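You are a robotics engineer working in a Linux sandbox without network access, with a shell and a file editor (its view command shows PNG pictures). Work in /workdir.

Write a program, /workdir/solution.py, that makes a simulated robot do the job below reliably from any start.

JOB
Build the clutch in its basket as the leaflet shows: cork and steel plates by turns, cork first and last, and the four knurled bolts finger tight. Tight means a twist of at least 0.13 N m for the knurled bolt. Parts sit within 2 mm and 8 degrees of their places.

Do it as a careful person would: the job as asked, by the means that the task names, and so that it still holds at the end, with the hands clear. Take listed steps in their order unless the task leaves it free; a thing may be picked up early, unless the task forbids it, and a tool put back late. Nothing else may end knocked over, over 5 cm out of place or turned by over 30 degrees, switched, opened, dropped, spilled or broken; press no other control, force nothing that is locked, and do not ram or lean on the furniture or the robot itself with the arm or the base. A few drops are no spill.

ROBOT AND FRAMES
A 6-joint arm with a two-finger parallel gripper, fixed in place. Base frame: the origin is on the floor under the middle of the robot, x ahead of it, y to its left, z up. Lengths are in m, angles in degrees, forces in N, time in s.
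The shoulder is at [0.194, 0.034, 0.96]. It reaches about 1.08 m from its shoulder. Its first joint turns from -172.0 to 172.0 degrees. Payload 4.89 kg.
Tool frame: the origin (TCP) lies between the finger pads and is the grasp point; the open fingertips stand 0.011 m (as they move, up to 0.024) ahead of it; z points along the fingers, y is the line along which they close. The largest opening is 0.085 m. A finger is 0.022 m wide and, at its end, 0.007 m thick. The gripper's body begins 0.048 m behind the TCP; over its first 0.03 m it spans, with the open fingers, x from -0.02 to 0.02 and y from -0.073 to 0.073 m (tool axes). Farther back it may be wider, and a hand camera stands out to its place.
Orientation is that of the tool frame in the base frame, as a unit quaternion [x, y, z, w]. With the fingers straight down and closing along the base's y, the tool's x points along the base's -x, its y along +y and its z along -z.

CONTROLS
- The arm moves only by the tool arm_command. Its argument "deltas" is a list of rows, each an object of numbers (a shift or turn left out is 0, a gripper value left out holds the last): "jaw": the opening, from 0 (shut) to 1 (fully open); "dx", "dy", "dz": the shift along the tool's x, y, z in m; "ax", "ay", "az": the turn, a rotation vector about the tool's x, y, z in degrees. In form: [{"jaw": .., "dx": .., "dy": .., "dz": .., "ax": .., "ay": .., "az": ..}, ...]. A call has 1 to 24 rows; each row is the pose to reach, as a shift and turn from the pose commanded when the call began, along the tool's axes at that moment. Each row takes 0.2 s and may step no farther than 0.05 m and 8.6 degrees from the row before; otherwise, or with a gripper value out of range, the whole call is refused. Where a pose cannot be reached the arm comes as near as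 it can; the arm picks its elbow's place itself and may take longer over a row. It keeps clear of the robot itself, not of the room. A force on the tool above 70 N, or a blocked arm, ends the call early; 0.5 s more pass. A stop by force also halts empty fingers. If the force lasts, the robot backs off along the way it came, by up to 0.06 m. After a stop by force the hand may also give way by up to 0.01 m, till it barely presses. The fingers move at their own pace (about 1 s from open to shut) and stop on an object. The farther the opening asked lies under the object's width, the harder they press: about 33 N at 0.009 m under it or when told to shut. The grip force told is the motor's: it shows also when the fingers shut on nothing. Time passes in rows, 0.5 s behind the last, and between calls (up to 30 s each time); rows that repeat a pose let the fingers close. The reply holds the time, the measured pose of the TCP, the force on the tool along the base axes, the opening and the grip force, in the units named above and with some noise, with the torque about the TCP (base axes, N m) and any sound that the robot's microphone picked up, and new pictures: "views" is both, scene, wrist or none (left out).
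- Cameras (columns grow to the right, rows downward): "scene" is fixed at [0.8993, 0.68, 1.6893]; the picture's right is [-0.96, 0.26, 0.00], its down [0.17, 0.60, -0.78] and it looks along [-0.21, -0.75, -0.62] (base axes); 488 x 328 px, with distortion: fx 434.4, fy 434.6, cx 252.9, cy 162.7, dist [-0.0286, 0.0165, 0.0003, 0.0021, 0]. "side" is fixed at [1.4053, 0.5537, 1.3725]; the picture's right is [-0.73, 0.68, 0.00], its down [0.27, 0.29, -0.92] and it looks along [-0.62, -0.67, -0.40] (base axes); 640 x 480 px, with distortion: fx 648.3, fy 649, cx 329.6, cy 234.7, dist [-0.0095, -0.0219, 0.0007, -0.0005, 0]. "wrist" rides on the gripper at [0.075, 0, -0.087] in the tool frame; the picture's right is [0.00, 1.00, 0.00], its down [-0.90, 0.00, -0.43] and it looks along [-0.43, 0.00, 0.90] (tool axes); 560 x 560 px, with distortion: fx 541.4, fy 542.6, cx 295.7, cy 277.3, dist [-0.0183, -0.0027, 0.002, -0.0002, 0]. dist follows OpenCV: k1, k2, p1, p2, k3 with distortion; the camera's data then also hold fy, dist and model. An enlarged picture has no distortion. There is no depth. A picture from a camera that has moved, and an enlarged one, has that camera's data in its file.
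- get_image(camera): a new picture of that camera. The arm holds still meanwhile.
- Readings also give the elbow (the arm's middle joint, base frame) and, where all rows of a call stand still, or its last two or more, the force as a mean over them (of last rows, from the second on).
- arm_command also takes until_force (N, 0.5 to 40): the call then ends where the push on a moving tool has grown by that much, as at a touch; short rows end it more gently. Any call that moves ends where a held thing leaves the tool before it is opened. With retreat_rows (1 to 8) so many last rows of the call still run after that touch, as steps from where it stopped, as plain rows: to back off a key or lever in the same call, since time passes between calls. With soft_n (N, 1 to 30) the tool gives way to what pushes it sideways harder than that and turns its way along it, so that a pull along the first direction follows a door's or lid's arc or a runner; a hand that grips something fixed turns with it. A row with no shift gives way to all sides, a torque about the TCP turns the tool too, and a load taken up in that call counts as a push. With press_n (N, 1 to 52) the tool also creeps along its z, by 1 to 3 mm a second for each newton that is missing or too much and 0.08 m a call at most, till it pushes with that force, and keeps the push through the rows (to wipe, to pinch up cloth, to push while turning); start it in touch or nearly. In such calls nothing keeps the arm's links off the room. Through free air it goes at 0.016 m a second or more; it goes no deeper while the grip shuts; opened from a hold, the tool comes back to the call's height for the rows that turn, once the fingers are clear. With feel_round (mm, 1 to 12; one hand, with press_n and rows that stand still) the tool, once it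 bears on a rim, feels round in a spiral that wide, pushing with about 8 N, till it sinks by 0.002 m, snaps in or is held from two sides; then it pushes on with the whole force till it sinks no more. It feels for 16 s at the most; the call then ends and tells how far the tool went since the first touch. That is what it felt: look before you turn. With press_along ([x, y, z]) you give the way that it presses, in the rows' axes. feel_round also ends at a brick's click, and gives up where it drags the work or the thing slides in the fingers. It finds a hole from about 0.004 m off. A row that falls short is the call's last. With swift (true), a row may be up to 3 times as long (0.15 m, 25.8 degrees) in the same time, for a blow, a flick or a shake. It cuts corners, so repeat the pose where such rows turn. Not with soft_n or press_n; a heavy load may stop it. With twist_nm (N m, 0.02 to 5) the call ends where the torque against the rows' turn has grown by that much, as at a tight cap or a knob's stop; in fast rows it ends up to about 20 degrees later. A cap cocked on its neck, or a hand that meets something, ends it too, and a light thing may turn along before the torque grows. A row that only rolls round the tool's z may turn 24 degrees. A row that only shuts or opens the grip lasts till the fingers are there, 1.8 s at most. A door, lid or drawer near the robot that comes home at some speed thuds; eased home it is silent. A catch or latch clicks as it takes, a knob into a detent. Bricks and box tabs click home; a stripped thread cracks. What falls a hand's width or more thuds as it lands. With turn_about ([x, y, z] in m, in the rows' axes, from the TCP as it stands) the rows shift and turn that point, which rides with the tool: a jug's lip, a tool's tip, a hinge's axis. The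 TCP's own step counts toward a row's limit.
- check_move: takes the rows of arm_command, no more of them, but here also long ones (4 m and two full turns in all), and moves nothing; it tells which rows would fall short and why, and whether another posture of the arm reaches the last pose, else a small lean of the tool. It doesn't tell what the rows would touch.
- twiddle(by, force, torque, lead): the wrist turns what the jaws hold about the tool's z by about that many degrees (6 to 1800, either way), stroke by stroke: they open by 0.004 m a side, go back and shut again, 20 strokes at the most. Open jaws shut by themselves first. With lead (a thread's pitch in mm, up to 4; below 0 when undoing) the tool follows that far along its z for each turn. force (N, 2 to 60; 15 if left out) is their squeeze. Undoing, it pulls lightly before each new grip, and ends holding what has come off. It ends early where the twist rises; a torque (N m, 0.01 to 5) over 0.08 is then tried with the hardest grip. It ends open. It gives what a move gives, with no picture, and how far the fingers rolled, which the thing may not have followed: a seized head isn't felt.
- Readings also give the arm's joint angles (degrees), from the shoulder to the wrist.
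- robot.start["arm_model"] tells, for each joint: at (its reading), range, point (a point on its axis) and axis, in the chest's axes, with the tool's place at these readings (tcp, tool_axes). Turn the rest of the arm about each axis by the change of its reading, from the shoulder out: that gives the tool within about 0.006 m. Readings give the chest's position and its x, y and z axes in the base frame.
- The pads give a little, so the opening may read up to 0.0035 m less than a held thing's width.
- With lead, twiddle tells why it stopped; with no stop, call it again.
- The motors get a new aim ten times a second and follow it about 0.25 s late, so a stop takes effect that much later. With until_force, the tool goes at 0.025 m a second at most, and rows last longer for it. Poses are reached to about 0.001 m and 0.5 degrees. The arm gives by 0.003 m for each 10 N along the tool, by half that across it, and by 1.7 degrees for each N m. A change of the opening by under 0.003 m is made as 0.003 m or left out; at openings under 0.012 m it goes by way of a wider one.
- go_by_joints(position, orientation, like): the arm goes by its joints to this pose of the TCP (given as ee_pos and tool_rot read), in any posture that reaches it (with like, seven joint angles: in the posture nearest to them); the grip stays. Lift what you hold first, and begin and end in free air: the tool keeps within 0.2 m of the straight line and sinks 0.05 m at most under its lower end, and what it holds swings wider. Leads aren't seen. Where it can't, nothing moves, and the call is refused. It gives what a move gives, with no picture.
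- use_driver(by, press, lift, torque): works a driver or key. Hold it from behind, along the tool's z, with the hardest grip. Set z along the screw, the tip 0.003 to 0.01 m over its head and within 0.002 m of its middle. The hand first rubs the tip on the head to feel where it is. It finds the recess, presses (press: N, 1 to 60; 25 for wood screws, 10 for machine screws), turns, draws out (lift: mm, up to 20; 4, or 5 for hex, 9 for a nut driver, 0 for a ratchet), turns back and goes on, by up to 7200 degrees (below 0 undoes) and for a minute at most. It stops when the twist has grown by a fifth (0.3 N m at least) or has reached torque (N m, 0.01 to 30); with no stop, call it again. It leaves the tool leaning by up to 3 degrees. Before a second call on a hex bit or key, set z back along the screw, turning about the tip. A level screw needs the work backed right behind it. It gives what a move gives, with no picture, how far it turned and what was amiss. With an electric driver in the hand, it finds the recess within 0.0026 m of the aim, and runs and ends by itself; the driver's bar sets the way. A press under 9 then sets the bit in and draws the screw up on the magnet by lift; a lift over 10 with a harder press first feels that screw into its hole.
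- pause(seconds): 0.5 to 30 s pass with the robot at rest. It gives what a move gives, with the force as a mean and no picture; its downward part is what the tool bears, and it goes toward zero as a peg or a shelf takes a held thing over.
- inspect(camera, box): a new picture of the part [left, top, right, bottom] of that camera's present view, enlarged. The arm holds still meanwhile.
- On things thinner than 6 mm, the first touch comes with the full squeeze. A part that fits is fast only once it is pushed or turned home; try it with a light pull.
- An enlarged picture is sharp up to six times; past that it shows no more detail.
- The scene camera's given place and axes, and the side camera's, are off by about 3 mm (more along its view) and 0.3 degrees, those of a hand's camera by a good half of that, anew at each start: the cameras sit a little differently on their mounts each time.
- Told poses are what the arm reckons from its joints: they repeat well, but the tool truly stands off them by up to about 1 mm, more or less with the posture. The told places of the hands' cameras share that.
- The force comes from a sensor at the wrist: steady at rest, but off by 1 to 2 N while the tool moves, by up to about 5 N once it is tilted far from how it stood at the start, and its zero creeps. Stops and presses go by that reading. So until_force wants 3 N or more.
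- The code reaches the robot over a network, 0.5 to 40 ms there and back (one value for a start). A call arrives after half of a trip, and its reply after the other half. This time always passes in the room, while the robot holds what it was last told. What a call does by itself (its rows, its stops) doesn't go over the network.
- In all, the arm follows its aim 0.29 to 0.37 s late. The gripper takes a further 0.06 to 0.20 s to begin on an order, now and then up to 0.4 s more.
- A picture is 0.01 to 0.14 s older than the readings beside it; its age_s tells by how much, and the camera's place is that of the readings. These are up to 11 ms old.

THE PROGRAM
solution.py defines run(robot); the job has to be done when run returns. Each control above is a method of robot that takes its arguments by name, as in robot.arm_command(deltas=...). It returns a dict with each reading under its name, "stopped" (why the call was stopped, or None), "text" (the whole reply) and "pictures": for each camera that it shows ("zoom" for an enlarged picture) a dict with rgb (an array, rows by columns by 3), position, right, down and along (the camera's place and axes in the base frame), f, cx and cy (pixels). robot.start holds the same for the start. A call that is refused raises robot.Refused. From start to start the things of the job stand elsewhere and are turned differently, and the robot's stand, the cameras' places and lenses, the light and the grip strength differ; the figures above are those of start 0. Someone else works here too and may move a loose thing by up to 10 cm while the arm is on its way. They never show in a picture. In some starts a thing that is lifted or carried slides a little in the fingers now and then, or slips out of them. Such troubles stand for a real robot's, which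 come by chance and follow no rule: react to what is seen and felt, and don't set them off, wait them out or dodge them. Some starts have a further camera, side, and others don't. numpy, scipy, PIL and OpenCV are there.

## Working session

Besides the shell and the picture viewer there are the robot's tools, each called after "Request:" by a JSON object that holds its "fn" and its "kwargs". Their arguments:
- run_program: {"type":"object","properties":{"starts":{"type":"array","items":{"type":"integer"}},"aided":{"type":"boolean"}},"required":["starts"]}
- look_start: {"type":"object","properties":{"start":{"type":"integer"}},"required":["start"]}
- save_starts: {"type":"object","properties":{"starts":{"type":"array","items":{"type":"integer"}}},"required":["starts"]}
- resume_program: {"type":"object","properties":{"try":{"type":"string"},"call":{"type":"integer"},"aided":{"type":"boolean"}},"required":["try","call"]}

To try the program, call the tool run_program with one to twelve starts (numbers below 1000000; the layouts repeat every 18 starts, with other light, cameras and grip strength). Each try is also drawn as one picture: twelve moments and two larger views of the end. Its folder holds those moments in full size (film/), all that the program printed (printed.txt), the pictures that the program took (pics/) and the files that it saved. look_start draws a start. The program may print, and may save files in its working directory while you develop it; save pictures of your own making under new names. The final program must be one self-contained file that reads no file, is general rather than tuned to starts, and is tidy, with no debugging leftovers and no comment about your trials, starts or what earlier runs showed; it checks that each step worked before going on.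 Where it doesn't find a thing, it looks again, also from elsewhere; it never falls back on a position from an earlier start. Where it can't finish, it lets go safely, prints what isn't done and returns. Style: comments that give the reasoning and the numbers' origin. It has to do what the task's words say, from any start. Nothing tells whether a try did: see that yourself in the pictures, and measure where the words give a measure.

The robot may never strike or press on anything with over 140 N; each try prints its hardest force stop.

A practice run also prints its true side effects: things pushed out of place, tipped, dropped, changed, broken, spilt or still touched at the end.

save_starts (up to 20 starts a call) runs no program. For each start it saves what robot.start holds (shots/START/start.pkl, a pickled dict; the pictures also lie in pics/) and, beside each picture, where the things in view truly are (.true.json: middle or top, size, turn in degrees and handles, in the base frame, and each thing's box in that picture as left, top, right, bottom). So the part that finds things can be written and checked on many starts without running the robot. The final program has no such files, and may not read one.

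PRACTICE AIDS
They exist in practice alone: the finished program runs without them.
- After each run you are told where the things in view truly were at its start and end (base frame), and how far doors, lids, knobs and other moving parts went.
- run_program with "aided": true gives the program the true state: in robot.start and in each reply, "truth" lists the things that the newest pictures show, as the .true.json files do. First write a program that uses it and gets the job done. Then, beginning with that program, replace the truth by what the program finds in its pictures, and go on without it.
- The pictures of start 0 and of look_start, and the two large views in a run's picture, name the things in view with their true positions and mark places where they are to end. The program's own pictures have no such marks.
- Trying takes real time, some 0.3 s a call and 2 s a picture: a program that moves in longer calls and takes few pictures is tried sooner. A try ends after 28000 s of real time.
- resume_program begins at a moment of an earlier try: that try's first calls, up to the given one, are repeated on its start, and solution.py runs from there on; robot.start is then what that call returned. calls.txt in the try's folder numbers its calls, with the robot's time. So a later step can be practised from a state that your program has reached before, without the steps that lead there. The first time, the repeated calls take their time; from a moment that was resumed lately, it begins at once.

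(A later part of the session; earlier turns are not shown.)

```bash
cd /workdir && cat src/f_job.py && cat dev/build.py dev/wrap.py
```

```text
# --------------------------------------------------------------------------------------------
# The job
# --------------------------------------------------------------------------------------------

class Mishap(Exception):
    """Something didn't go as planned; the step is taken up again after a new look."""


class Step:
    """A part and its seat in the frame of the thing that guides it (basket or hub).
    It begins to enter at `entry` over the seat and may be let go up to `drop` over it."""

    def __init__(self, shape, guide, seat, entry, drop):
        self.shape, self.guide, self.seat, self.entry, self.drop = shape, guide, Pose(seat), entry, drop


def leaflet_steps():
    foot = BASKET_FLOOR + WASHER.height
    steps = [Step(WASHER, BASKET, BASKET_FLOOR * Z, 57 - BASKET_FLOOR, 4),
             Step(HUB, BASKET, foot * Z, BASKET_RIM - foot, 0)]
    height = FLANGE
    for shape in [CORK, STEEL] * 3 + [CORK]:
        # The fingers can't follow a plate into the basket; it slides the rest of the way.
        rim = BASKET_RIM - foot - height
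        guide, seat = (BASKET, foot + height) if shape is CORK else (HUB, height)
        steps.append(Step(shape, guide, seat * Z, rim + 3, rim + 3.5))
        height += shape.height
    steps.append(Step(PRESSURE_PLATE, HUB, height * Z, POST_TOP - height, 0))
    steps.append(Step(BUTTON, HUB, (height + PRESSURE_PLATE.height - 10) * Z, 10, 5))
    steps += [Step(SPRING, HUB, post + (height + 4) * Z, POST_TOP - height - 4, 5) for post in POSTS]
    steps += [Step(BOLT, HUB, post + (POST_TOP - 17) * Z, 19, 17) for post in POSTS]
    return steps


class Job:
    def __init__(self, robot):
        self.robot, self.arm = robot, Arm(robot)
        self.steps = leaflet_steps()  # those still to do
        self.groups = {}  # basket and hub, each as one thing with what it carries
        self.built = {BASKET: [], HUB: []}  # what they carry, in their own frames
        self.furniture, self.loose = [], []
        self.load = None  # the part in the hand, in the tool frame

    # ---- what is where ----

    @property
    def basket(self):
        return self.groups[BASKET].pose

    @property
    def clutch(self):
        return list(self.groups.values())

    def room(self, without=None, thinned=1):
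        things = self.clutch + self.furniture + [t for t in self.loose if t is not without]
        return Room(self.arm.kinematics, self.basket.p[2], things, thinned)

    def seat(self, step):
        return self.groups[step.guide].pose @ step.seat

    def others(self, part):
        return self.clutch + [thing for thing in self.loose if thing is not part]

    def go(self, target, opening=None):
        """To a pose, over whatever is in the way."""
        arm, room = self.arm, self.room(thinned=4)
        boxes = hand_boxes(arm.opening) if opening is None else \
            np.concatenate([hand_boxes(arm.opening), hand_boxes(opening)])
        if self.load:
            skin = self.load.skin
            boxes = np.concatenate([boxes, [[skin.min(0), skin.max(0)]]])
        corners = room.way(arm.aim, target, boxes)
        if corners is None:
            home = Pose(self.basket.p + 200 * Z, tool_axes(self.basket.yaw))
            halves = room.way(arm.aim, home, boxes), room.way(home, target, boxes)
            if None in halves:
                raise Mishap("no clear way")
            corners = halves[0] + halves[1]
        if not arm.move(*corners, opening=opening):
            raise Mishap(f"a move ended early ({arm.reply['stopped']})")

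    def overhead(self, point, height):
        """A tool pose that looks down on a point as steeply as the arm's reach allows."""
        side = bearing(self.arm.kinematics.base - point)
        for lean in range(25, -30, -10):
            tool = view_pose(point, height / np.cos(np.radians(STRAIGHT_DOWN - lean)), side, lean)
            if self.arm.kinematics.allows(tool):
                return tool
        return None

    # ---- looking ----

    def basket_guesses(self):
        """Places to look for the basket: first where the fixed cameras show most red (its base
        plate), then all round the robot. A bench is about 750 mm high."""
        for name, picture in self.robot.start["pictures"].items():
            if name != "wrist":
                view = View(picture)
                red = cv2.GaussianBlur(np.float32(view.labels == RED), (0, 0), view.f / 40)
                yield view.on_plane(np.array(np.unravel_index(red.argmax(), red.shape)[::-1]), 750)
        base = self.arm.kinematics.base
        for aside, far in itertools.product((0, 22, -22, 44, -44, 66, -66), (550, 780)):
            yield (base + far * heading(bearing(self.arm.aim.p - base) + aside)) * [1, 1, 0] + 750 * Z

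    def find_basket(self):
        """Finds the basket, and with it the bench's height and the camera's place on the hand."""
        arm = self.arm
        for guess in self.basket_guesses():
            for _ in range(2):
                tool = self.overhead(guess, 430)
                if tool is None or not arm.move(tool, opening=OPEN):
                    break
                view = arm.look()
                guess, basket = basket_in(view, guess, arm.kinematics.base)
                if basket is not None:
                    break
            else:
                continue
            if tool is None or basket is None:
                continue
            views, middle = [], basket(40 * Z)
            for side, lean in (0, 25), (-100, 25), (-100, 0), (0, -15), (0, 0), (100, 0), (100, 25):
                tool = view_pose(middle, 210, basket.yaw + side, lean)
                if arm.kinematics.allows(tool) and arm.move(tool):
                    views.append(arm.look(middle, 95))
            for _ in range(2):
                for view in views:
                    view.camera = view.told
                basket, mount = calibrate(views, basket)
            note("basket", basket.p.round(1), round(basket.yaw, 1), mount.p.round(2), turn_vector(mount.R).round(2), support(views, BASKET, basket))  #D
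            if support(views, BASKET, basket) > 0.4:
                arm.mount, self.groups[BASKET] = mount, Thing(BASKET, basket)
                return
        raise Mishap("the basket is nowhere to be seen")

    def survey(self, shift=0 * Z):
        """Looks over the whole bench from high up; the pictures overlap by about half."""
        arm, views = self.arm, []
        arm.move(arm.aim + Z * max(0, self.basket.p[2] + 300 - arm.aim.p[2]))
        for x, y in [(100, y) for y in (110, 330, 550)] + [(-100, y) for y in range(550, -551, -220)] \
                + [(100, y) for y in (-550, -330, -110)]:
            tool = self.overhead(self.basket(shift + [x, y, 0]), 460)
            if tool is not None and arm.move(tool, opening=OPEN):
                views.append(arm.look())
        arm.cast = np.median([view.own_cast() for view in views], 0)
        for view in views:
            view.cast = arm.cast
        wanted = collections.Counter(step.shape for step in self.steps)
        self.furniture, self.loose = find_things(views, self.basket, arm.kinematics.base, self.clutch, wanted)
        keep("survey", views, self.furniture + self.loose)  #D

    def close_views(self, point, radius):
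        views = []
        for tool in plan_views(self.room(thinned=4), self.arm.aim, point, 235):
            self.go(tool, OPEN)
            views.append(self.arm.look(point, radius))
        if not views:
            raise Mishap("no place to look from")
        return views

    def study(self, part):
        """Looks at a loose part from close by and measures it and its neighbours."""
        radius = part.shape.radius + 45
        views = self.close_views(part.centre, radius)
        for thing in sorted(self.loose, key=lambda thing: (LARGE + SMALL).index(thing.shape)):
            if thing is part or level_distance(thing.centre, part.centre) < radius + thing.shape.radius / 2:
                others = self.others(thing)
                fits = [refine(views, thing.shape, thing.pose, (4, 4, 6, 4), others)]
                if thing.shape in SMALL or likeness(views, thing.shape, fits[0], others) < 0.55:
                    spot = np.append(thing.centre[:2], self.basket.p[2])
                    pose, _ = identify(views, thing.shape, spot, others)
                    fits.append(refine(views, thing.shape, pose, (2, 2, 6, 4), others, (1.2, 0.7, 0.5)))
                like, pose = max(((likeness(views, thing.shape, pose, others), pose) for pose in fits),
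                                 key=lambda fit: fit[0])
                note("  study", thing.shape.name, round(like, 2), pose(thing.shape.middle).round(1), (pose(thing.shape.middle) - thing.centre).round(1), "tilt", round(angle_between(pose.axis, Z), 1))  #D
                if like > LIKELY:
                    thing.pose = levelled(thing.shape, pose)
                elif thing is part:
                    keep("lost", views, [part])  #D
                    self.loose.remove(part)
                    raise Mishap(f"the {part.shape.name} isn't where it was")
        keep("study", views, [part])  #D

    def measure_clutch(self, views, others=()):
        """Basket and hub as the arm finds them in its present posture. The hub has play on
        the shaft: a few tenths of a millimetre and nearly three degrees."""
        basket, hub = self.groups[BASKET], self.groups.get(HUB)
        pose = refine(views, basket.shape, basket.pose, (0.7, 0.3, 0.02, 0.2),
                      [*others, hub] if hub else others, (1.5, 0.8, 0.5))
        if hub:
            hub.pose = refine(views, hub.shape, pose @ basket.pose.inverse() @ hub.pose,
                              (0.3, 0.02, 0.02, 1.5), [*others, basket], (2, 1.2, 0.7, 0.5))
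        basket.pose = pose

    def measure_load(self, view):
        """The part's pose between the fingers, where it may have slid or tipped."""
        shape, tool = self.load.shape, self.arm.pose
        pose = tool @ self.load.pose
        play = (0.15, 0.15, 0.3, 0.3) if shape in SMALL else (1.5, 1.0, 3, 3)
        fits = [refine([view], shape, pose, play, (), (0.7, 0.4) if shape in SMALL else (2, 1.2, 0.7, 0.4))]
        first = likeness([view], shape, fits[0], ())
        if first < 0.5:
            tips = tool(Z * fingertip(self.arm.opening))
            guesses = [pose.turned(turn(tool.R[:, 1], a), tips) for a in range(-32, 33, 4)]
            shifts = np.array([tool.R @ [x, 0, z] for x in range(-10, 11) for z in range(-4, 9)])
            fits += [refine([view], shape, guess, (1.5, 1.5, 4, 4), (), (2, 1.2, 0.7, 0.4))
                     for guess in best_guesses([view], shape, guesses, shifts, 0.8)]
        like, pose = max(((likeness([view], shape, pose, ()), pose) for pose in fits), key=lambda fit: fit[0])
        note("  first", round(first, 2), "best", round(like, 2)) if len(fits) > 1 else 0  #D
        if like < first + 0.15:
            like, pose = first, fits[0]
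        change = self.load.pose.inverse() @ tool.inverse() @ pose  #D
        note("  load", round(like, 2), "moved", (tool.local(pose(shape.middle)) - self.load.centre).round(2), (tool.R.T @ pose.R @ turn_vector(change.R)).round(1))  #D
        if like < LIKELY:
            keep("load", [view], [Thing(shape, pose)])  #D
            raise Mishap(f"the {shape.name} doesn't show in the hand")
        self.load.pose = tool.inverse() @ pose

    # ---- handling ----

    def take(self, part, grasp, spread):
        """Grips a part and lifts it off."""
        arm, shape = self.arm, part.shape
        tool = part.pose @ grasp.tool
        # The fingers come down as steeply as they can while passing the part on both sides.
        closing = tool.R[:, 1]
        up = unit(Z - closing * closing[2])
        rise = part.skin[:, 2].max() - lowest(tool, finger_boxes(grasp.width)) + 4
        self.go(tool + up * (rise + 10), grasp.width + 2 * spread)

        # A last look shows whether the part is still there, and takes out the arm's own error.
        view = arm.look(part.centre, shape.radius + 15)
        others = self.others(part)
        pose = levelled(shape, refine([view], shape, part.pose, (2, 0.2, 0.3, 2), others, (2.5, 1.5, 0.8, 0.5)))
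        like = likeness([view], shape, pose, others)
        note("  hover", round(like, 2), (pose(shape.middle) - part.centre).round(2), "lean", round(angle_between(tool.axis, -Z)), "spread", spread)  #D
        keep("hover", [view], [Thing(shape, pose)])  #D
        if like < LIKELY:
            raise Mishap(f"the {shape.name} has been moved")
        part.pose = pose
        arm.correct(pose @ grasp.tool + up * rise, Z * fingertip(grasp.width), 1.5)
        short = arm.feel(-up * rise)
        if arm.reply["stopped"]:
            if short > 1.5:
                note("  blocked", short)  #D
                arm.shift(up * rise)
                raise Mishap(f"the fingers met something over the {shape.name}")
            arm.send([arm.aim + 2.5 * up, arm.aim + 0.4 * up, arm.aim + 0.4 * up])
        arm.grip(grasp.width - 10)
        note("  gripped", round(arm.opening, 1), "of", grasp.width, "short", round(short, 2), arm.reply["contact_force"])  #D
        if not -4.5 < arm.opening - grasp.width < 2.5:
            arm.grip(max(arm.opening, grasp.width) + 2 * spread)
            arm.shift(up * (rise + 10))
            raise Mishap(f"the fingers missed the {shape.name}")
        self.loose.remove(part)
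        self.load = Thing(shape, arm.pose.inverse() @ pose)
        if shape in SMALL:
            # The pads have drawn its cylinder into their middle plane.
            held = self.load.pose
            middle = held(Z * np.mean(BARRELS[shape][:2]))
            self.load.pose = held.turned(swing(held.axis, held.axis * [1, 0, 1]), middle) + -Y * middle[1]
        arm.shift(Z * (20 if shape in SMALL else 12))
        self.check_grip()

    def check_grip(self):
        """Empty fingers close by 10 mm more."""
        shape = self.load.shape
        if self.arm.opening < (BARRELS[shape][2] if shape in SMALL else HOLDS[shape][3]) - 6:
            self.load = None
            raise Mishap(f"the {shape.name} slipped out")

    def let_go(self, rise):
        arm = self.arm
        arm.grip(arm.opening + 2 * RELEASE + 1.5)  # the pads spring back by 1.5 mm
        self.load = None
        arm.shift(Z * rise)

    def insert(self, step):
        """Brings the part in the hand to its seat and lets go."""
        arm, load, shape = self.arm, self.load, step.shape
        room = self.room()
        _, place = plan_release(room, arm.aim, load.pose.inverse(), arm.opening,
                                spins(shape, self.seat(step) + step.drop * Z))
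        if place is None:
            raise Mishap(f"the {shape.name} can't be put in as it is held")
        spin = upright(0 * Z, place.yaw - self.seat(step).yaw)

        def tool_at(height):
            return (self.seat(step) + height * Z) @ spin @ load.pose.inverse()

        def aim_by_picture():
            """Measures part and seat in one picture; gives the part's error in mm and degrees."""
            self.check_grip()
            view = arm.look((arm.pose @ load.pose)(Z * (4 if shape in SMALL else 0)), shape.radius + 24)
            self.measure_load(view)
            held = Thing(shape, arm.pose @ load.pose)
            self.measure_clutch([view], [held])
            keep("aim", [view], [held, *self.clutch])  #D
            off = (self.seat(step) @ spin).inverse() @ held.pose
            note("  aim", off.p.round(2), turn_vector(off.R).round(1))  #D
            return level_distance(off.p, 0 * Z), np.linalg.norm(turn_vector(off.R))

        top = max(thing.skin[:, 2].max() for thing in self.clutch) - self.seat(step).p[2]
        self.go(tool_at(max(top, step.entry) + 14))
        aim_by_picture()
        for attempt in range(3):
            for height in step.entry + np.array([6, 9, 6, 9]):
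                arm.correct(tool_at(height), load.pose.p, 1.2)
                off, askew = aim_by_picture()
                if off < 1.2 and askew < 1.6:
                    break
            boxes = hand_boxes(arm.opening, 0)
            room = self.room()
            end = next((h for h in np.arange(-2, step.drop, 0.5) if room.gap(tool_at(h), boxes, 1) > 0.45), step.drop)
            arm.correct(tool_at(step.entry + 2), load.pose.p, 3)
            short = arm.feel(Z * (end - step.entry - 2)) if end < step.entry + 1.5 else 0
            note("  end", end, "short", round(short, 2), bool(arm.reply["stopped"]), arm.reply["contact_force"])  #D
            self.check_grip()
            if end + short < step.drop + 1.5:
                break
            if attempt == 2:
                arm.shift(Z * (top + 14 - end - short))
                raise Mishap(f"the {shape.name} doesn't go in")
        self.let_go(top + 14 - end - short)

    def confirm(self, step):
        """Looks whether the part sits in its seat, and adds it to what has been built."""
        shape = step.shape
        views = self.close_views(self.seat(step)(shape.middle), 72)
        pose = self.seat(step)
        self.measure_clutch(views, [Thing(shape, pose)])
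        seat = self.seat(step)
        pose = refine(views, shape, seat, (1, 2, 2, 2), self.clutch)
        like = likeness(views, shape, pose, self.clutch)
        off = seat.inverse() @ pose
        note("  confirm", round(like, 2), off.p.round(2), turn_vector(off.R).round(1))  #D
        keep("confirm", views, [Thing(shape, pose)])  #D
        if like < LIKELY or abs(off.p[2]) > 2.5:
            raise Mishap(f"the {shape.name} isn't in its seat")
        pose = upright(pose.p, pose.yaw)
        if shape is HUB:
            self.groups[HUB] = Thing(HUB, pose)
        else:
            group, built = self.groups[step.guide], self.built[step.guide]
            built.append(Thing(shape, group.pose.inverse() @ pose))
            group.shape = step.guide.carrying(built, (PRESSURE_PLATE, BOLT))

    def do(self, step):
        parts = [thing for thing in self.loose if thing.shape is step.shape]
        if not parts:
            raise Mishap(f"no {step.shape.name} found")
        part = max(parts, key=lambda thing: thing.sure)
        self.study(part)
        plan = plan_grasp(self.room(part), part, spins(step.shape, self.seat(step) + step.drop * Z))
        if plan is None:
            raise Mishap(f"no way to take the {step.shape.name}")
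        self.take(part, *plan)
        self.insert(step)
        self.confirm(step)

    def run(self):
        if not self.groups:  #D
            self.find_basket()
            self.survey()
        while self.steps:
            checkpoint(self)  #D
            self.do(self.steps[0])
            self.steps.pop(0)
"""build.py [final] [stop=N] [resume=path] [exp=file]"""
import sys,glob,re
a=dict(x.split('=') if '=' in x else (x,1) for x in sys.argv[1:])
src=''.join(open(f).read() for f in sorted(glob.glob('/workdir/src/[a-y]_*.py')))
if 'final' in a:
    src=''.join(l for l in src.splitlines(True) if not l.rstrip().endswith('#D'))+open('/workdir/src/z_run.py').read()
else:
    res=a.get('resume'); res=res and '/workdir/'+res
    src+=open('/workdir/dev/wrap.py').read()+f"\nSTOP_AT={a.get('stop',99)}\nRESUME={res!r}\nEXPERIMENT=None\n"
    if 'exp' in a: src+=open(a['exp']).read()+'\nEXPERIMENT=experiment\n'
open('/workdir/solution.py','w').write(src); compile(src,'s','exec')


import pickle as _pk, time as _time, copyreg as _cr, traceback as _tb
np.set_printoptions(suppress=True, linewidth=200)
_log = open('log.txt', 'a'); _T0 = _time.time(); _N = {'calls': 0, 'keep': 0}
def note(*a):
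    print(f"[{_N['calls']:4d} {_time.time()-_T0:5.0f}]", *a, file=_log, flush=True)
def _shape_by_name(n): return globals()[n]
_SH = {id(v): k for k, v in list(globals().items()) if isinstance(v, Shape)}
class _P(_pk.Pickler):
    def persistent_id(self, o):
        if isinstance(o, Shape) and id(o) in _SH: return ('S', _SH[id(o)])
        if isinstance(o, _Robot): return ('R',)
        if isinstance(o, type) and o.__name__ in globals() and globals()[o.__name__] is o: return ('S', o.__name__)
class _U(_pk.Unpickler):
    def persistent_load(self, p): return globals()[p[1]] if p[0] == 'S' else _N['robot']
def keep(tag, views, things):
    _N['keep'] += 1
    d = dict(views=[dict(jpg=cv2.imencode('.png', v.rgb)[1], f=v.f, c=v.centre, told=v.told, camera=v.camera, opening=v.opening, cast=v.cast) for v in views], things=[t if id(t.shape) in _SH else Thing(BASKET if t.shape.name == 'basket' else HUB, t.pose) for t in things])
    with open(f"k{_N['keep']:03d}_{tag}.pkl", 'wb') as f: _P(f).dump(d)
    note('     kept', f"k{_N['keep']:03d}_{tag}") if 0 else 0
def checkpoint(job):
    n = 19 - len(job.steps)
    note(f"== step {n} {job.steps[0].shape.name if job.steps else ''} k{_N['keep']} clock {job.arm.reply['clock']:.0f}")
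    with open(f"cp{_N['calls']:04d}.pkl", 'wb') as f: _P(f).dump((job, _N['keep']))
    if n >= STOP_AT: raise SystemExit
class _Robot:
    def __init__(self, r): self.r = r; self.start = r.start; self.Refused = r.Refused
    def __getattr__(self, name):
        def call(**k):
            out = getattr(self.r, name)(**k); _N['calls'] += 1
            if out.get('stopped') and 'until_force' not in k: note('  STOPPED', name, out['stopped'])
            return out
        return call
def run(robot):
    robot = _N['robot'] = _Robot(robot)
    if RESUME:
        job, _N['keep'] = _U(open(RESUME, 'rb')).load(); _N['calls'] = int(RESUME[-8:-4])
        job.steps = leaflet_steps()[19 - len(job.steps):]
    else: job = Job(robot)
    try: (EXPERIMENT or Job.run)(job)
    except SystemExit: pass
    except Exception: note(_tb.format_exc()); print(_tb.format_exc()[-150:])
    print('steps left', len(job.steps), 'clock', job.arm.reply['clock'])
```

```bash
cd /workdir && cat src/c_vision.py
```

```text
# --------------------------------------------------------------------------------------------
# Pictures, and fitting shapes to them
# --------------------------------------------------------------------------------------------

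class View:
    """A picture without distortion, with its camera. Only hand pictures have an opening."""

    def __init__(self, picture, mount=Pose(), opening=None, cast=None):
        self.f, self.centre = picture["f"], np.array([picture["cx"], picture["cy"]])
        self.rgb = picture["rgb"]
        self.matrix = np.array([[self.f, 0, self.centre[0]], [0, self.f, self.centre[1]], [0, 0, 1]])
        if "dist" in picture:
            given = self.matrix * [[1, 1, 1], [1, picture["fy"] / self.f, 1], [1, 1, 1]]
            maps = cv2.initUndistortRectifyMap(given, np.array(picture["dist"]), None, self.matrix,
                                               self.rgb.shape[1::-1], cv2.CV_32FC1)
            self.rgb = cv2.remap(self.rgb, *maps, cv2.INTER_CUBIC, borderMode=cv2.BORDER_REPLICATE)
        axes = np.array([picture["right"], picture["down"], picture["along"]]).T
        self.told = Pose(1000 * np.array(picture["position"]), Rotation.from_matrix(axes).as_matrix())
        self.camera = self.told @ mount
        self.tool = self.told @ CAMERA.inverse()
        self.opening, self.cast = opening, cast

    def project(self, points):
        c = self.camera.local(points)
        return self.centre + self.f * c[..., :2] / c[..., 2:]

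    def on_plane(self, pixels, z):
        rays = (pixels - self.centre) / self.f @ self.camera.R[:, :2].T + self.camera.axis
        return self.camera.p + rays * (z - self.camera.p[2]) / rays[..., 2:]

    def scale(self, point):
        """Pixels to the millimetre at a point."""
        return self.f / self.camera.local(point)[2]

    def frames(self, pixels, margin=3):
        return ((pixels > margin) & (pixels < np.array(self.rgb.shape[1::-1]) - margin)).all(-1)

    def behind_fingers(self, points, margin=0.5):
        hidden = np.zeros(points.shape[:-1], bool)
        if self.opening is not None:
            eye = self.tool.local(self.camera.p)
            ray = self.tool.local(points) - eye + 1e-6
            for low, high in finger_boxes(self.opening):
                a, b = (low - margin - eye) / ray, (high + margin - eye) / ray
                enter = np.minimum(a, b).max(-1)
                hidden |= (enter < np.maximum(a, b).min(-1)) & (enter < 1)
        return hidden

    @functools.lru_cache(maxsize=10)
    def smooth(self, blur):
        return cv2.GaussianBlur(self.rgb.astype(np.float32), (0, 0), blur)

    @functools.lru_cache(maxsize=4)
    def grain(self, blur):
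        """The direction of the edges (as cosine and sine of twice their normal's angle), with a
        length of 1 at a clear edge and 0 where there is none, spread out by a blur."""
        gx, gy = (cv2.Sobel(self.smooth(max(0.8, blur / 2)), cv2.CV_32F, *d) for d in ((1, 0), (0, 1)))
        xx, yy, xy = (gx * gx).sum(2), (gy * gy).sum(2), (gx * gy).sum(2)
        faint = (36 / max(1, blur / 2)) ** 2
        return cv2.GaussianBlur(np.dstack([xx - yy, 2 * xy]) / (xx + yy + faint)[..., None], (0, 0), blur)

    def tints(self):
        """Red against green, blue against green, and brightness, as logarithms."""
        r, g, b = np.moveaxis(np.log(self.smooth(0.8) + 4), 2, 0)
        return np.dstack([r - g, b - g, g])

    def own_cast(self):
        """The light's and camera's colour cast, from the green bench, whose tints are -0.2 and
        -0.25 where steel shows grey. A warm or cold cast hardly changes their sum."""
        tints = self.tints().reshape(-1, 3)
        red, blue, light = tints.T
        green = (red + blue < -0.32) & (abs(red - blue) < 0.6) & (light > 3.6)
        return np.median(tints[green], 0) + [0.2, 0.25, 0] if green.mean() > 0.02 else np.array([0, 0, 4.7])

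    def labels(self):
        """The material at each pixel. The limits lie midway between the materials' tints."""
        cast = self.own_cast() if self.cast is None else self.cast
        red, blue, light = np.moveaxis(self.tints() - cast, 2, 0)
        grey = (abs(red - 0.01) < 0.11) & (blue > -0.13)
        labels = np.select(
            [(red > 0.36) & (blue > -0.45 * red),
             (light < -0.75) & (blue > -0.3) & (red > -0.16) | (light < -1.15) & (blue > -0.4),
             (red < -0.1) & (blue < -0.13) & (blue > -0.5),
             grey & (light < -0.12),
             grey,
             blue < -1.15,
             (red > 0.05) & (blue < np.maximum(0.3 * light - 0.62, -0.7)),
             (red > 0.17) & (blue > -1.3 * red),
             (red > 0.12) & (blue < -0.24)],
            [RED, BLACK, GREEN, DARK, GREY, YELLOW, BRASS, BROWN, WOOD], MIXED).astype(np.uint8)
        for box in [] if self.opening is None else finger_boxes(self.opening):
            corners = self.tool(list(itertools.product(*(box + [[-1.5], [1.5]]).T)))
            # What lies beside or behind the lens is out of the picture anyway.
            corners += np.outer(np.clip(10 - self.camera.local(corners)[:, 2], 0, None), self.camera.axis)
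            cv2.fillConvexPoly(labels, cv2.convexHull(self.project(corners).astype(np.int32)), UNSEEN)
        return labels

    def silhouette(self, thing, margin=0.0):
        points = thing.skin
        pixels = self.project(points[self.camera.local(points)[:, 2] > 20])
        mask = np.zeros(self.rgb.shape[:2], np.uint8)
        u, v = pixels[self.frames(pixels, 0)].astype(int).T
        mask[v, u] = 1
        scale = self.f / max(self.camera.local(points)[:, 2].min(), 80)
        size = 2 * round((0.6 * thing.shape.mesh + margin) * scale) + 1
        return cv2.dilate(mask, cv2.getStructuringElement(cv2.MORPH_ELLIPSE, (size, size))) > 0


def sample(image, pixels):
    pixels = pixels.astype(np.float32)
    return cv2.remap(image, pixels[..., 0], pixels[..., 1], cv2.INTER_LINEAR,
                     borderMode=cv2.BORDER_REPLICATE)


def visible_edges(view, shape, pose, others=(), creases=True, most=900):
    """The shape's edge samples that the camera sees, and which of them are outlines.
    `others` are things that may stand in the way."""
    point, _, n, m = shape.edges.transpose(1, 0, 2)
    sight = unit(pose.local(view.camera.p) - point)
    front_n, front_m = (n * sight).sum(1) > 0, (m * sight).sum(1) > 0
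    outline = front_n != front_m
    keep = outline | (creases & front_n & front_m & ((n * m).sum(1) < 0.85))
    keep = np.flatnonzero(keep)[:most]  # the samples are stored in random order
    edges, outline, sight = shape.edges[keep], outline[keep], sight[keep]

    world = pose(edges[:, 0])
    keep = view.frames(view.project(world)) & ~view.behind_fingers(world)
    start = edges[:, 0] + 1.5 * shape.cell * unit(edges[:, 2] + edges[:, 3])
    rays = start[:, None] + np.geomspace(1, 90, 48)[:, None] * sight[:, None]
    keep &= ~shape.holds(rays).any(1)
    for other in others:
        if level_distance(other.pose.p, pose.p) < other.shape.radius + shape.radius + 30:
            keep[keep] = ~other.shape.blocks((other.pose.inverse() @ pose)(rays[keep, 4:]))
    return edges[keep], outline[keep]


def picture_normals(view, pose, edges):
    """The pixels of edge samples, and the directions across the edges there."""
    pixel = view.project(pose(edges[:, 0]))
    along = unit(view.project(pose(edges[:, 0] + 0.1 * edges[:, 1])) - pixel)
    return pixel, along[:, ::-1] * [1, -1]


def find_edges(view, pixel, normal, reach):
    """Looks across each model edge, `reach` pixels either way, for a picture edge that runs
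    the same way. Gives its offset, and a weight from 0 (none) to 1 (clear)."""
    steps = np.linspace(-1, 1, 17) * max(reach, 2.5)
    blur = 0.8 * 1.5 ** max(0, round(np.log(reach / 4) / np.log(1.5)))
    line, image = pixel[:, None] + steps[:, None] * normal[:, None], view.smooth(blur)
    # Scaled so that a step edge gives about its height in grey levels at any blur.
    across, aslant = (
        1.25 * np.hypot(blur, 1.2) * np.linalg.norm(sample(image, line + d) - sample(image, line - d), axis=2)
        for d in (normal[:, None], normal[:, None, ::-1] * [1, -1]))
    left, mid, right = across[:, :-2], across[:, 1:-1], across[:, 2:]
    # Contrast counts only up to a point, so a near edge wins over a stronger one farther off.
    clear = np.clip(mid - 1.5 * aslant[:, 1:-1], 0, None)
    clear = clear ** 2 / (clear ** 2 + 15 ** 2) * (mid >= left) * (mid >= right)
    best = np.argmax(clear * mid ** 0.25 * np.exp(-(steps[1:-1] / steps[-1]) ** 2), axis=1)
    left, mid, right, clear = (v[np.arange(len(best)), best] for v in (left, mid, right, clear))
    between = np.clip(0.5 * (left - right) / np.minimum(left - 2 * mid + right, -1e-6), -1, 1)
    return steps[best + 1] + between * (steps[1] - steps[0]), clear


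def edge_terms(view, shape, pose, reach, others):
    """Per edge sample: the point, how a shift of it changes its misfit, the misfit (mm across
    the line of sight) and the weight."""
    edges, outline = visible_edges(view, shape, pose, others, creases=reach < 2.5)
    if not len(edges):
        return np.zeros((0, 3)), np.zeros((0, 3)), np.zeros(0), np.zeros(0)
    pixel, normal = picture_normals(view, pose, edges)
    scale = view.scale(pose(shape.middle))
    offset, clear = find_edges(view, pixel, normal, reach * scale)
    # A picture edge belongs to the nearest model edge that runs the same way, as with the
    # upper and lower edge of a thin plate.
    found = pixel + offset[:, None] * normal
    rival = cKDTree(pixel).query(found, np.minimum(np.arange(1, 5), len(pixel)))[1]
    apart = abs(((found[:, None] - pixel[rival]) * normal[rival]).sum(2))
    parallel = abs((normal[rival] * normal[:, None]).sum(2)) > 0.95
    clear = clear * ~(parallel & (apart < abs(offset[:, None]) - 0.25 * scale)).any(1)
    points = pose(edges[:, 0])
    slope = np.stack([((view.project(points + 0.01 * e) - pixel) * normal).sum(1)
                      for e in (X, Y, Z)], 1) / (0.01 * scale)
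    misfit = offset / scale
    weight = clear * np.where(outline, 1, 0.7) / (1 + (misfit / max(0.4 * reach, 0.4 / scale)) ** 2)
    return points, slope, misfit, weight


EDGE_NOISE = 0.6  # mm; neighbouring samples err alike, so each counts for less than its scatter


def refine(views, shape, pose, play, others=(), reaches=(3, 2, 1.2, 0.7, 0.5)):
    """Moves a pose till the shape's edges lie on those of the pictures. `play` tells how far
    it may be off: level, in height, in tilt and in yaw."""
    level, height, tilt, yaw = play
    stiffness = np.diag(1 / np.array([level, level, height, tilt, tilt, yaw]) ** 2)
    moved = np.zeros(6)
    for reach in np.repeat(reaches, 2):
        middle = pose(shape.middle)
        terms = [edge_terms(view, shape, pose, reach, others) for view in views]
        points, slope, misfit, weight = map(np.concatenate, zip(*terms))
        J = np.hstack([slope, np.radians(np.cross(points - middle, slope))])
        Jw = J.T * weight / EDGE_NOISE ** 2
        step = np.linalg.solve(Jw @ J + stiffness, Jw @ misfit - stiffness @ moved)
        if not shape.period:
            step[3:] -= pose.axis * (step[3:] @ pose.axis)
        moved += step
        pose = pose.turned(turn(step[3:]), middle) + step[:3]
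    return pose


def support(views, shape, pose, others=(), within=0.5):
    """The share of the shape's visible outline that has a picture edge on it."""
    found = [np.zeros(5)]  # so that a few samples alone prove nothing
    for view in views:
        edges, _ = visible_edges(view, shape, pose, others, creases=False)
        if len(edges):
            near = max(within * view.scale(pose(shape.middle)), 1.0)
            offset, clear = find_edges(view, *picture_normals(view, pose, edges), 1.5 * near)
            found.append(clear * (abs(offset) < near))
    return float(np.concatenate(found).mean())


def colour_share(views, shape, pose, others=()):
    """The share of the shape's visible surface that has its colour."""
    points = pose(shape.skin[:400])
    hits = [np.zeros(3)]
    for view in views:
        rays = points[:, None] + np.arange(3, 60, 1.5)[:, None] * unit(view.camera.p - points)[:, None]
        pixels = view.project(points)
        seen = view.frames(pixels)
        for other in others:
            if level_distance(other.pose.p, pose.p) < other.shape.radius + shape.radius + 30:
                seen &= ~other.shape.blocks(other.pose.local(rays))
        labels = view.labels[tuple(np.rint(pixels[seen]).astype(int).T[::-1])]
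        hits.append(np.isin(labels[labels != UNSEEN], shape.colours))
    return float(np.concatenate(hits).mean())


def best_guesses(views, shape, guesses, shifts, blur, others=(), count=4):
    """Tries each guessed pose at each shift, by edges and colour; gives the best few."""
    scores = np.zeros((len(guesses), len(shifts)))
    skin = shape.skin[:40]
    for view in views:
        centre = guesses[0](shape.middle)
        grain = view.grain(round(max(blur * view.scale(centre), 0.8), 1))
        paint = cv2.blur(np.isin(view.labels, shape.colours).astype(np.float32), (3, 3))
        for score, pose in zip(scores, guesses):
            edges = visible_edges(view, shape, pose, others, most=160)[0][:70]
            if len(edges) > 10:
                centre = pose(shape.middle)
                moved = (view.project(centre + shifts) - view.project(centre))[:, None]
                pixel, normal = picture_normals(view, pose, edges)
                double = np.stack([normal[:, 0] ** 2 - normal[:, 1] ** 2, 2 * normal.prod(1)], 1)
                score += sample(grain, pixel + moved).reshape(len(shifts), -1) @ double.ravel() / len(edges)
                score += 0.5 * sample(paint, view.project(pose(skin)) + moved).mean(1)
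    return [guesses[i] + shifts[scores[i].argmax()] for i in np.argsort(-scores.max(1))[:count]]


def calibrate(views, pose):
    """Fits the camera's place on its mount together with the basket's pose, from views of the
    basket with the tool turned and leaning in different ways."""
    # The task gives the mount's error as about 1.5 mm and 0.15 degrees.
    stiffness = np.diag(1 / np.array([20, 20, 20, 0.05, 0.05, 3, 2, 2, 2, 0.2, 0.2, 0.2]) ** 2)
    moved, mount = np.zeros(12), Pose()
    for reach in np.repeat((4, 3, 2, 1.2, 0.7, 0.5), 2):
        H, g = stiffness.copy(), -stiffness @ moved
        for view in views:
            points, slope, misfit, weight = edge_terms(view, BASKET, pose, reach, ())
            eye = view.camera
            J = np.hstack([slope, np.radians(np.cross(points - pose.p, slope)), -slope @ eye.R,
                           -np.radians(np.cross(points - eye.p, slope)) @ eye.R])
            Jw = J.T * weight / EDGE_NOISE ** 2
            H, g = H + Jw @ J, g + Jw @ misfit
        step = np.linalg.solve(H, g)
        moved += step
        pose = pose.turned(turn(step[3:6]), pose.p) + step[:3]
        mount = mount @ Pose(step[6:9], turn(step[9:]))
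        for view in views:
            view.camera = view.told @ mount
    return upright(pose.p, pose.yaw), mount
```

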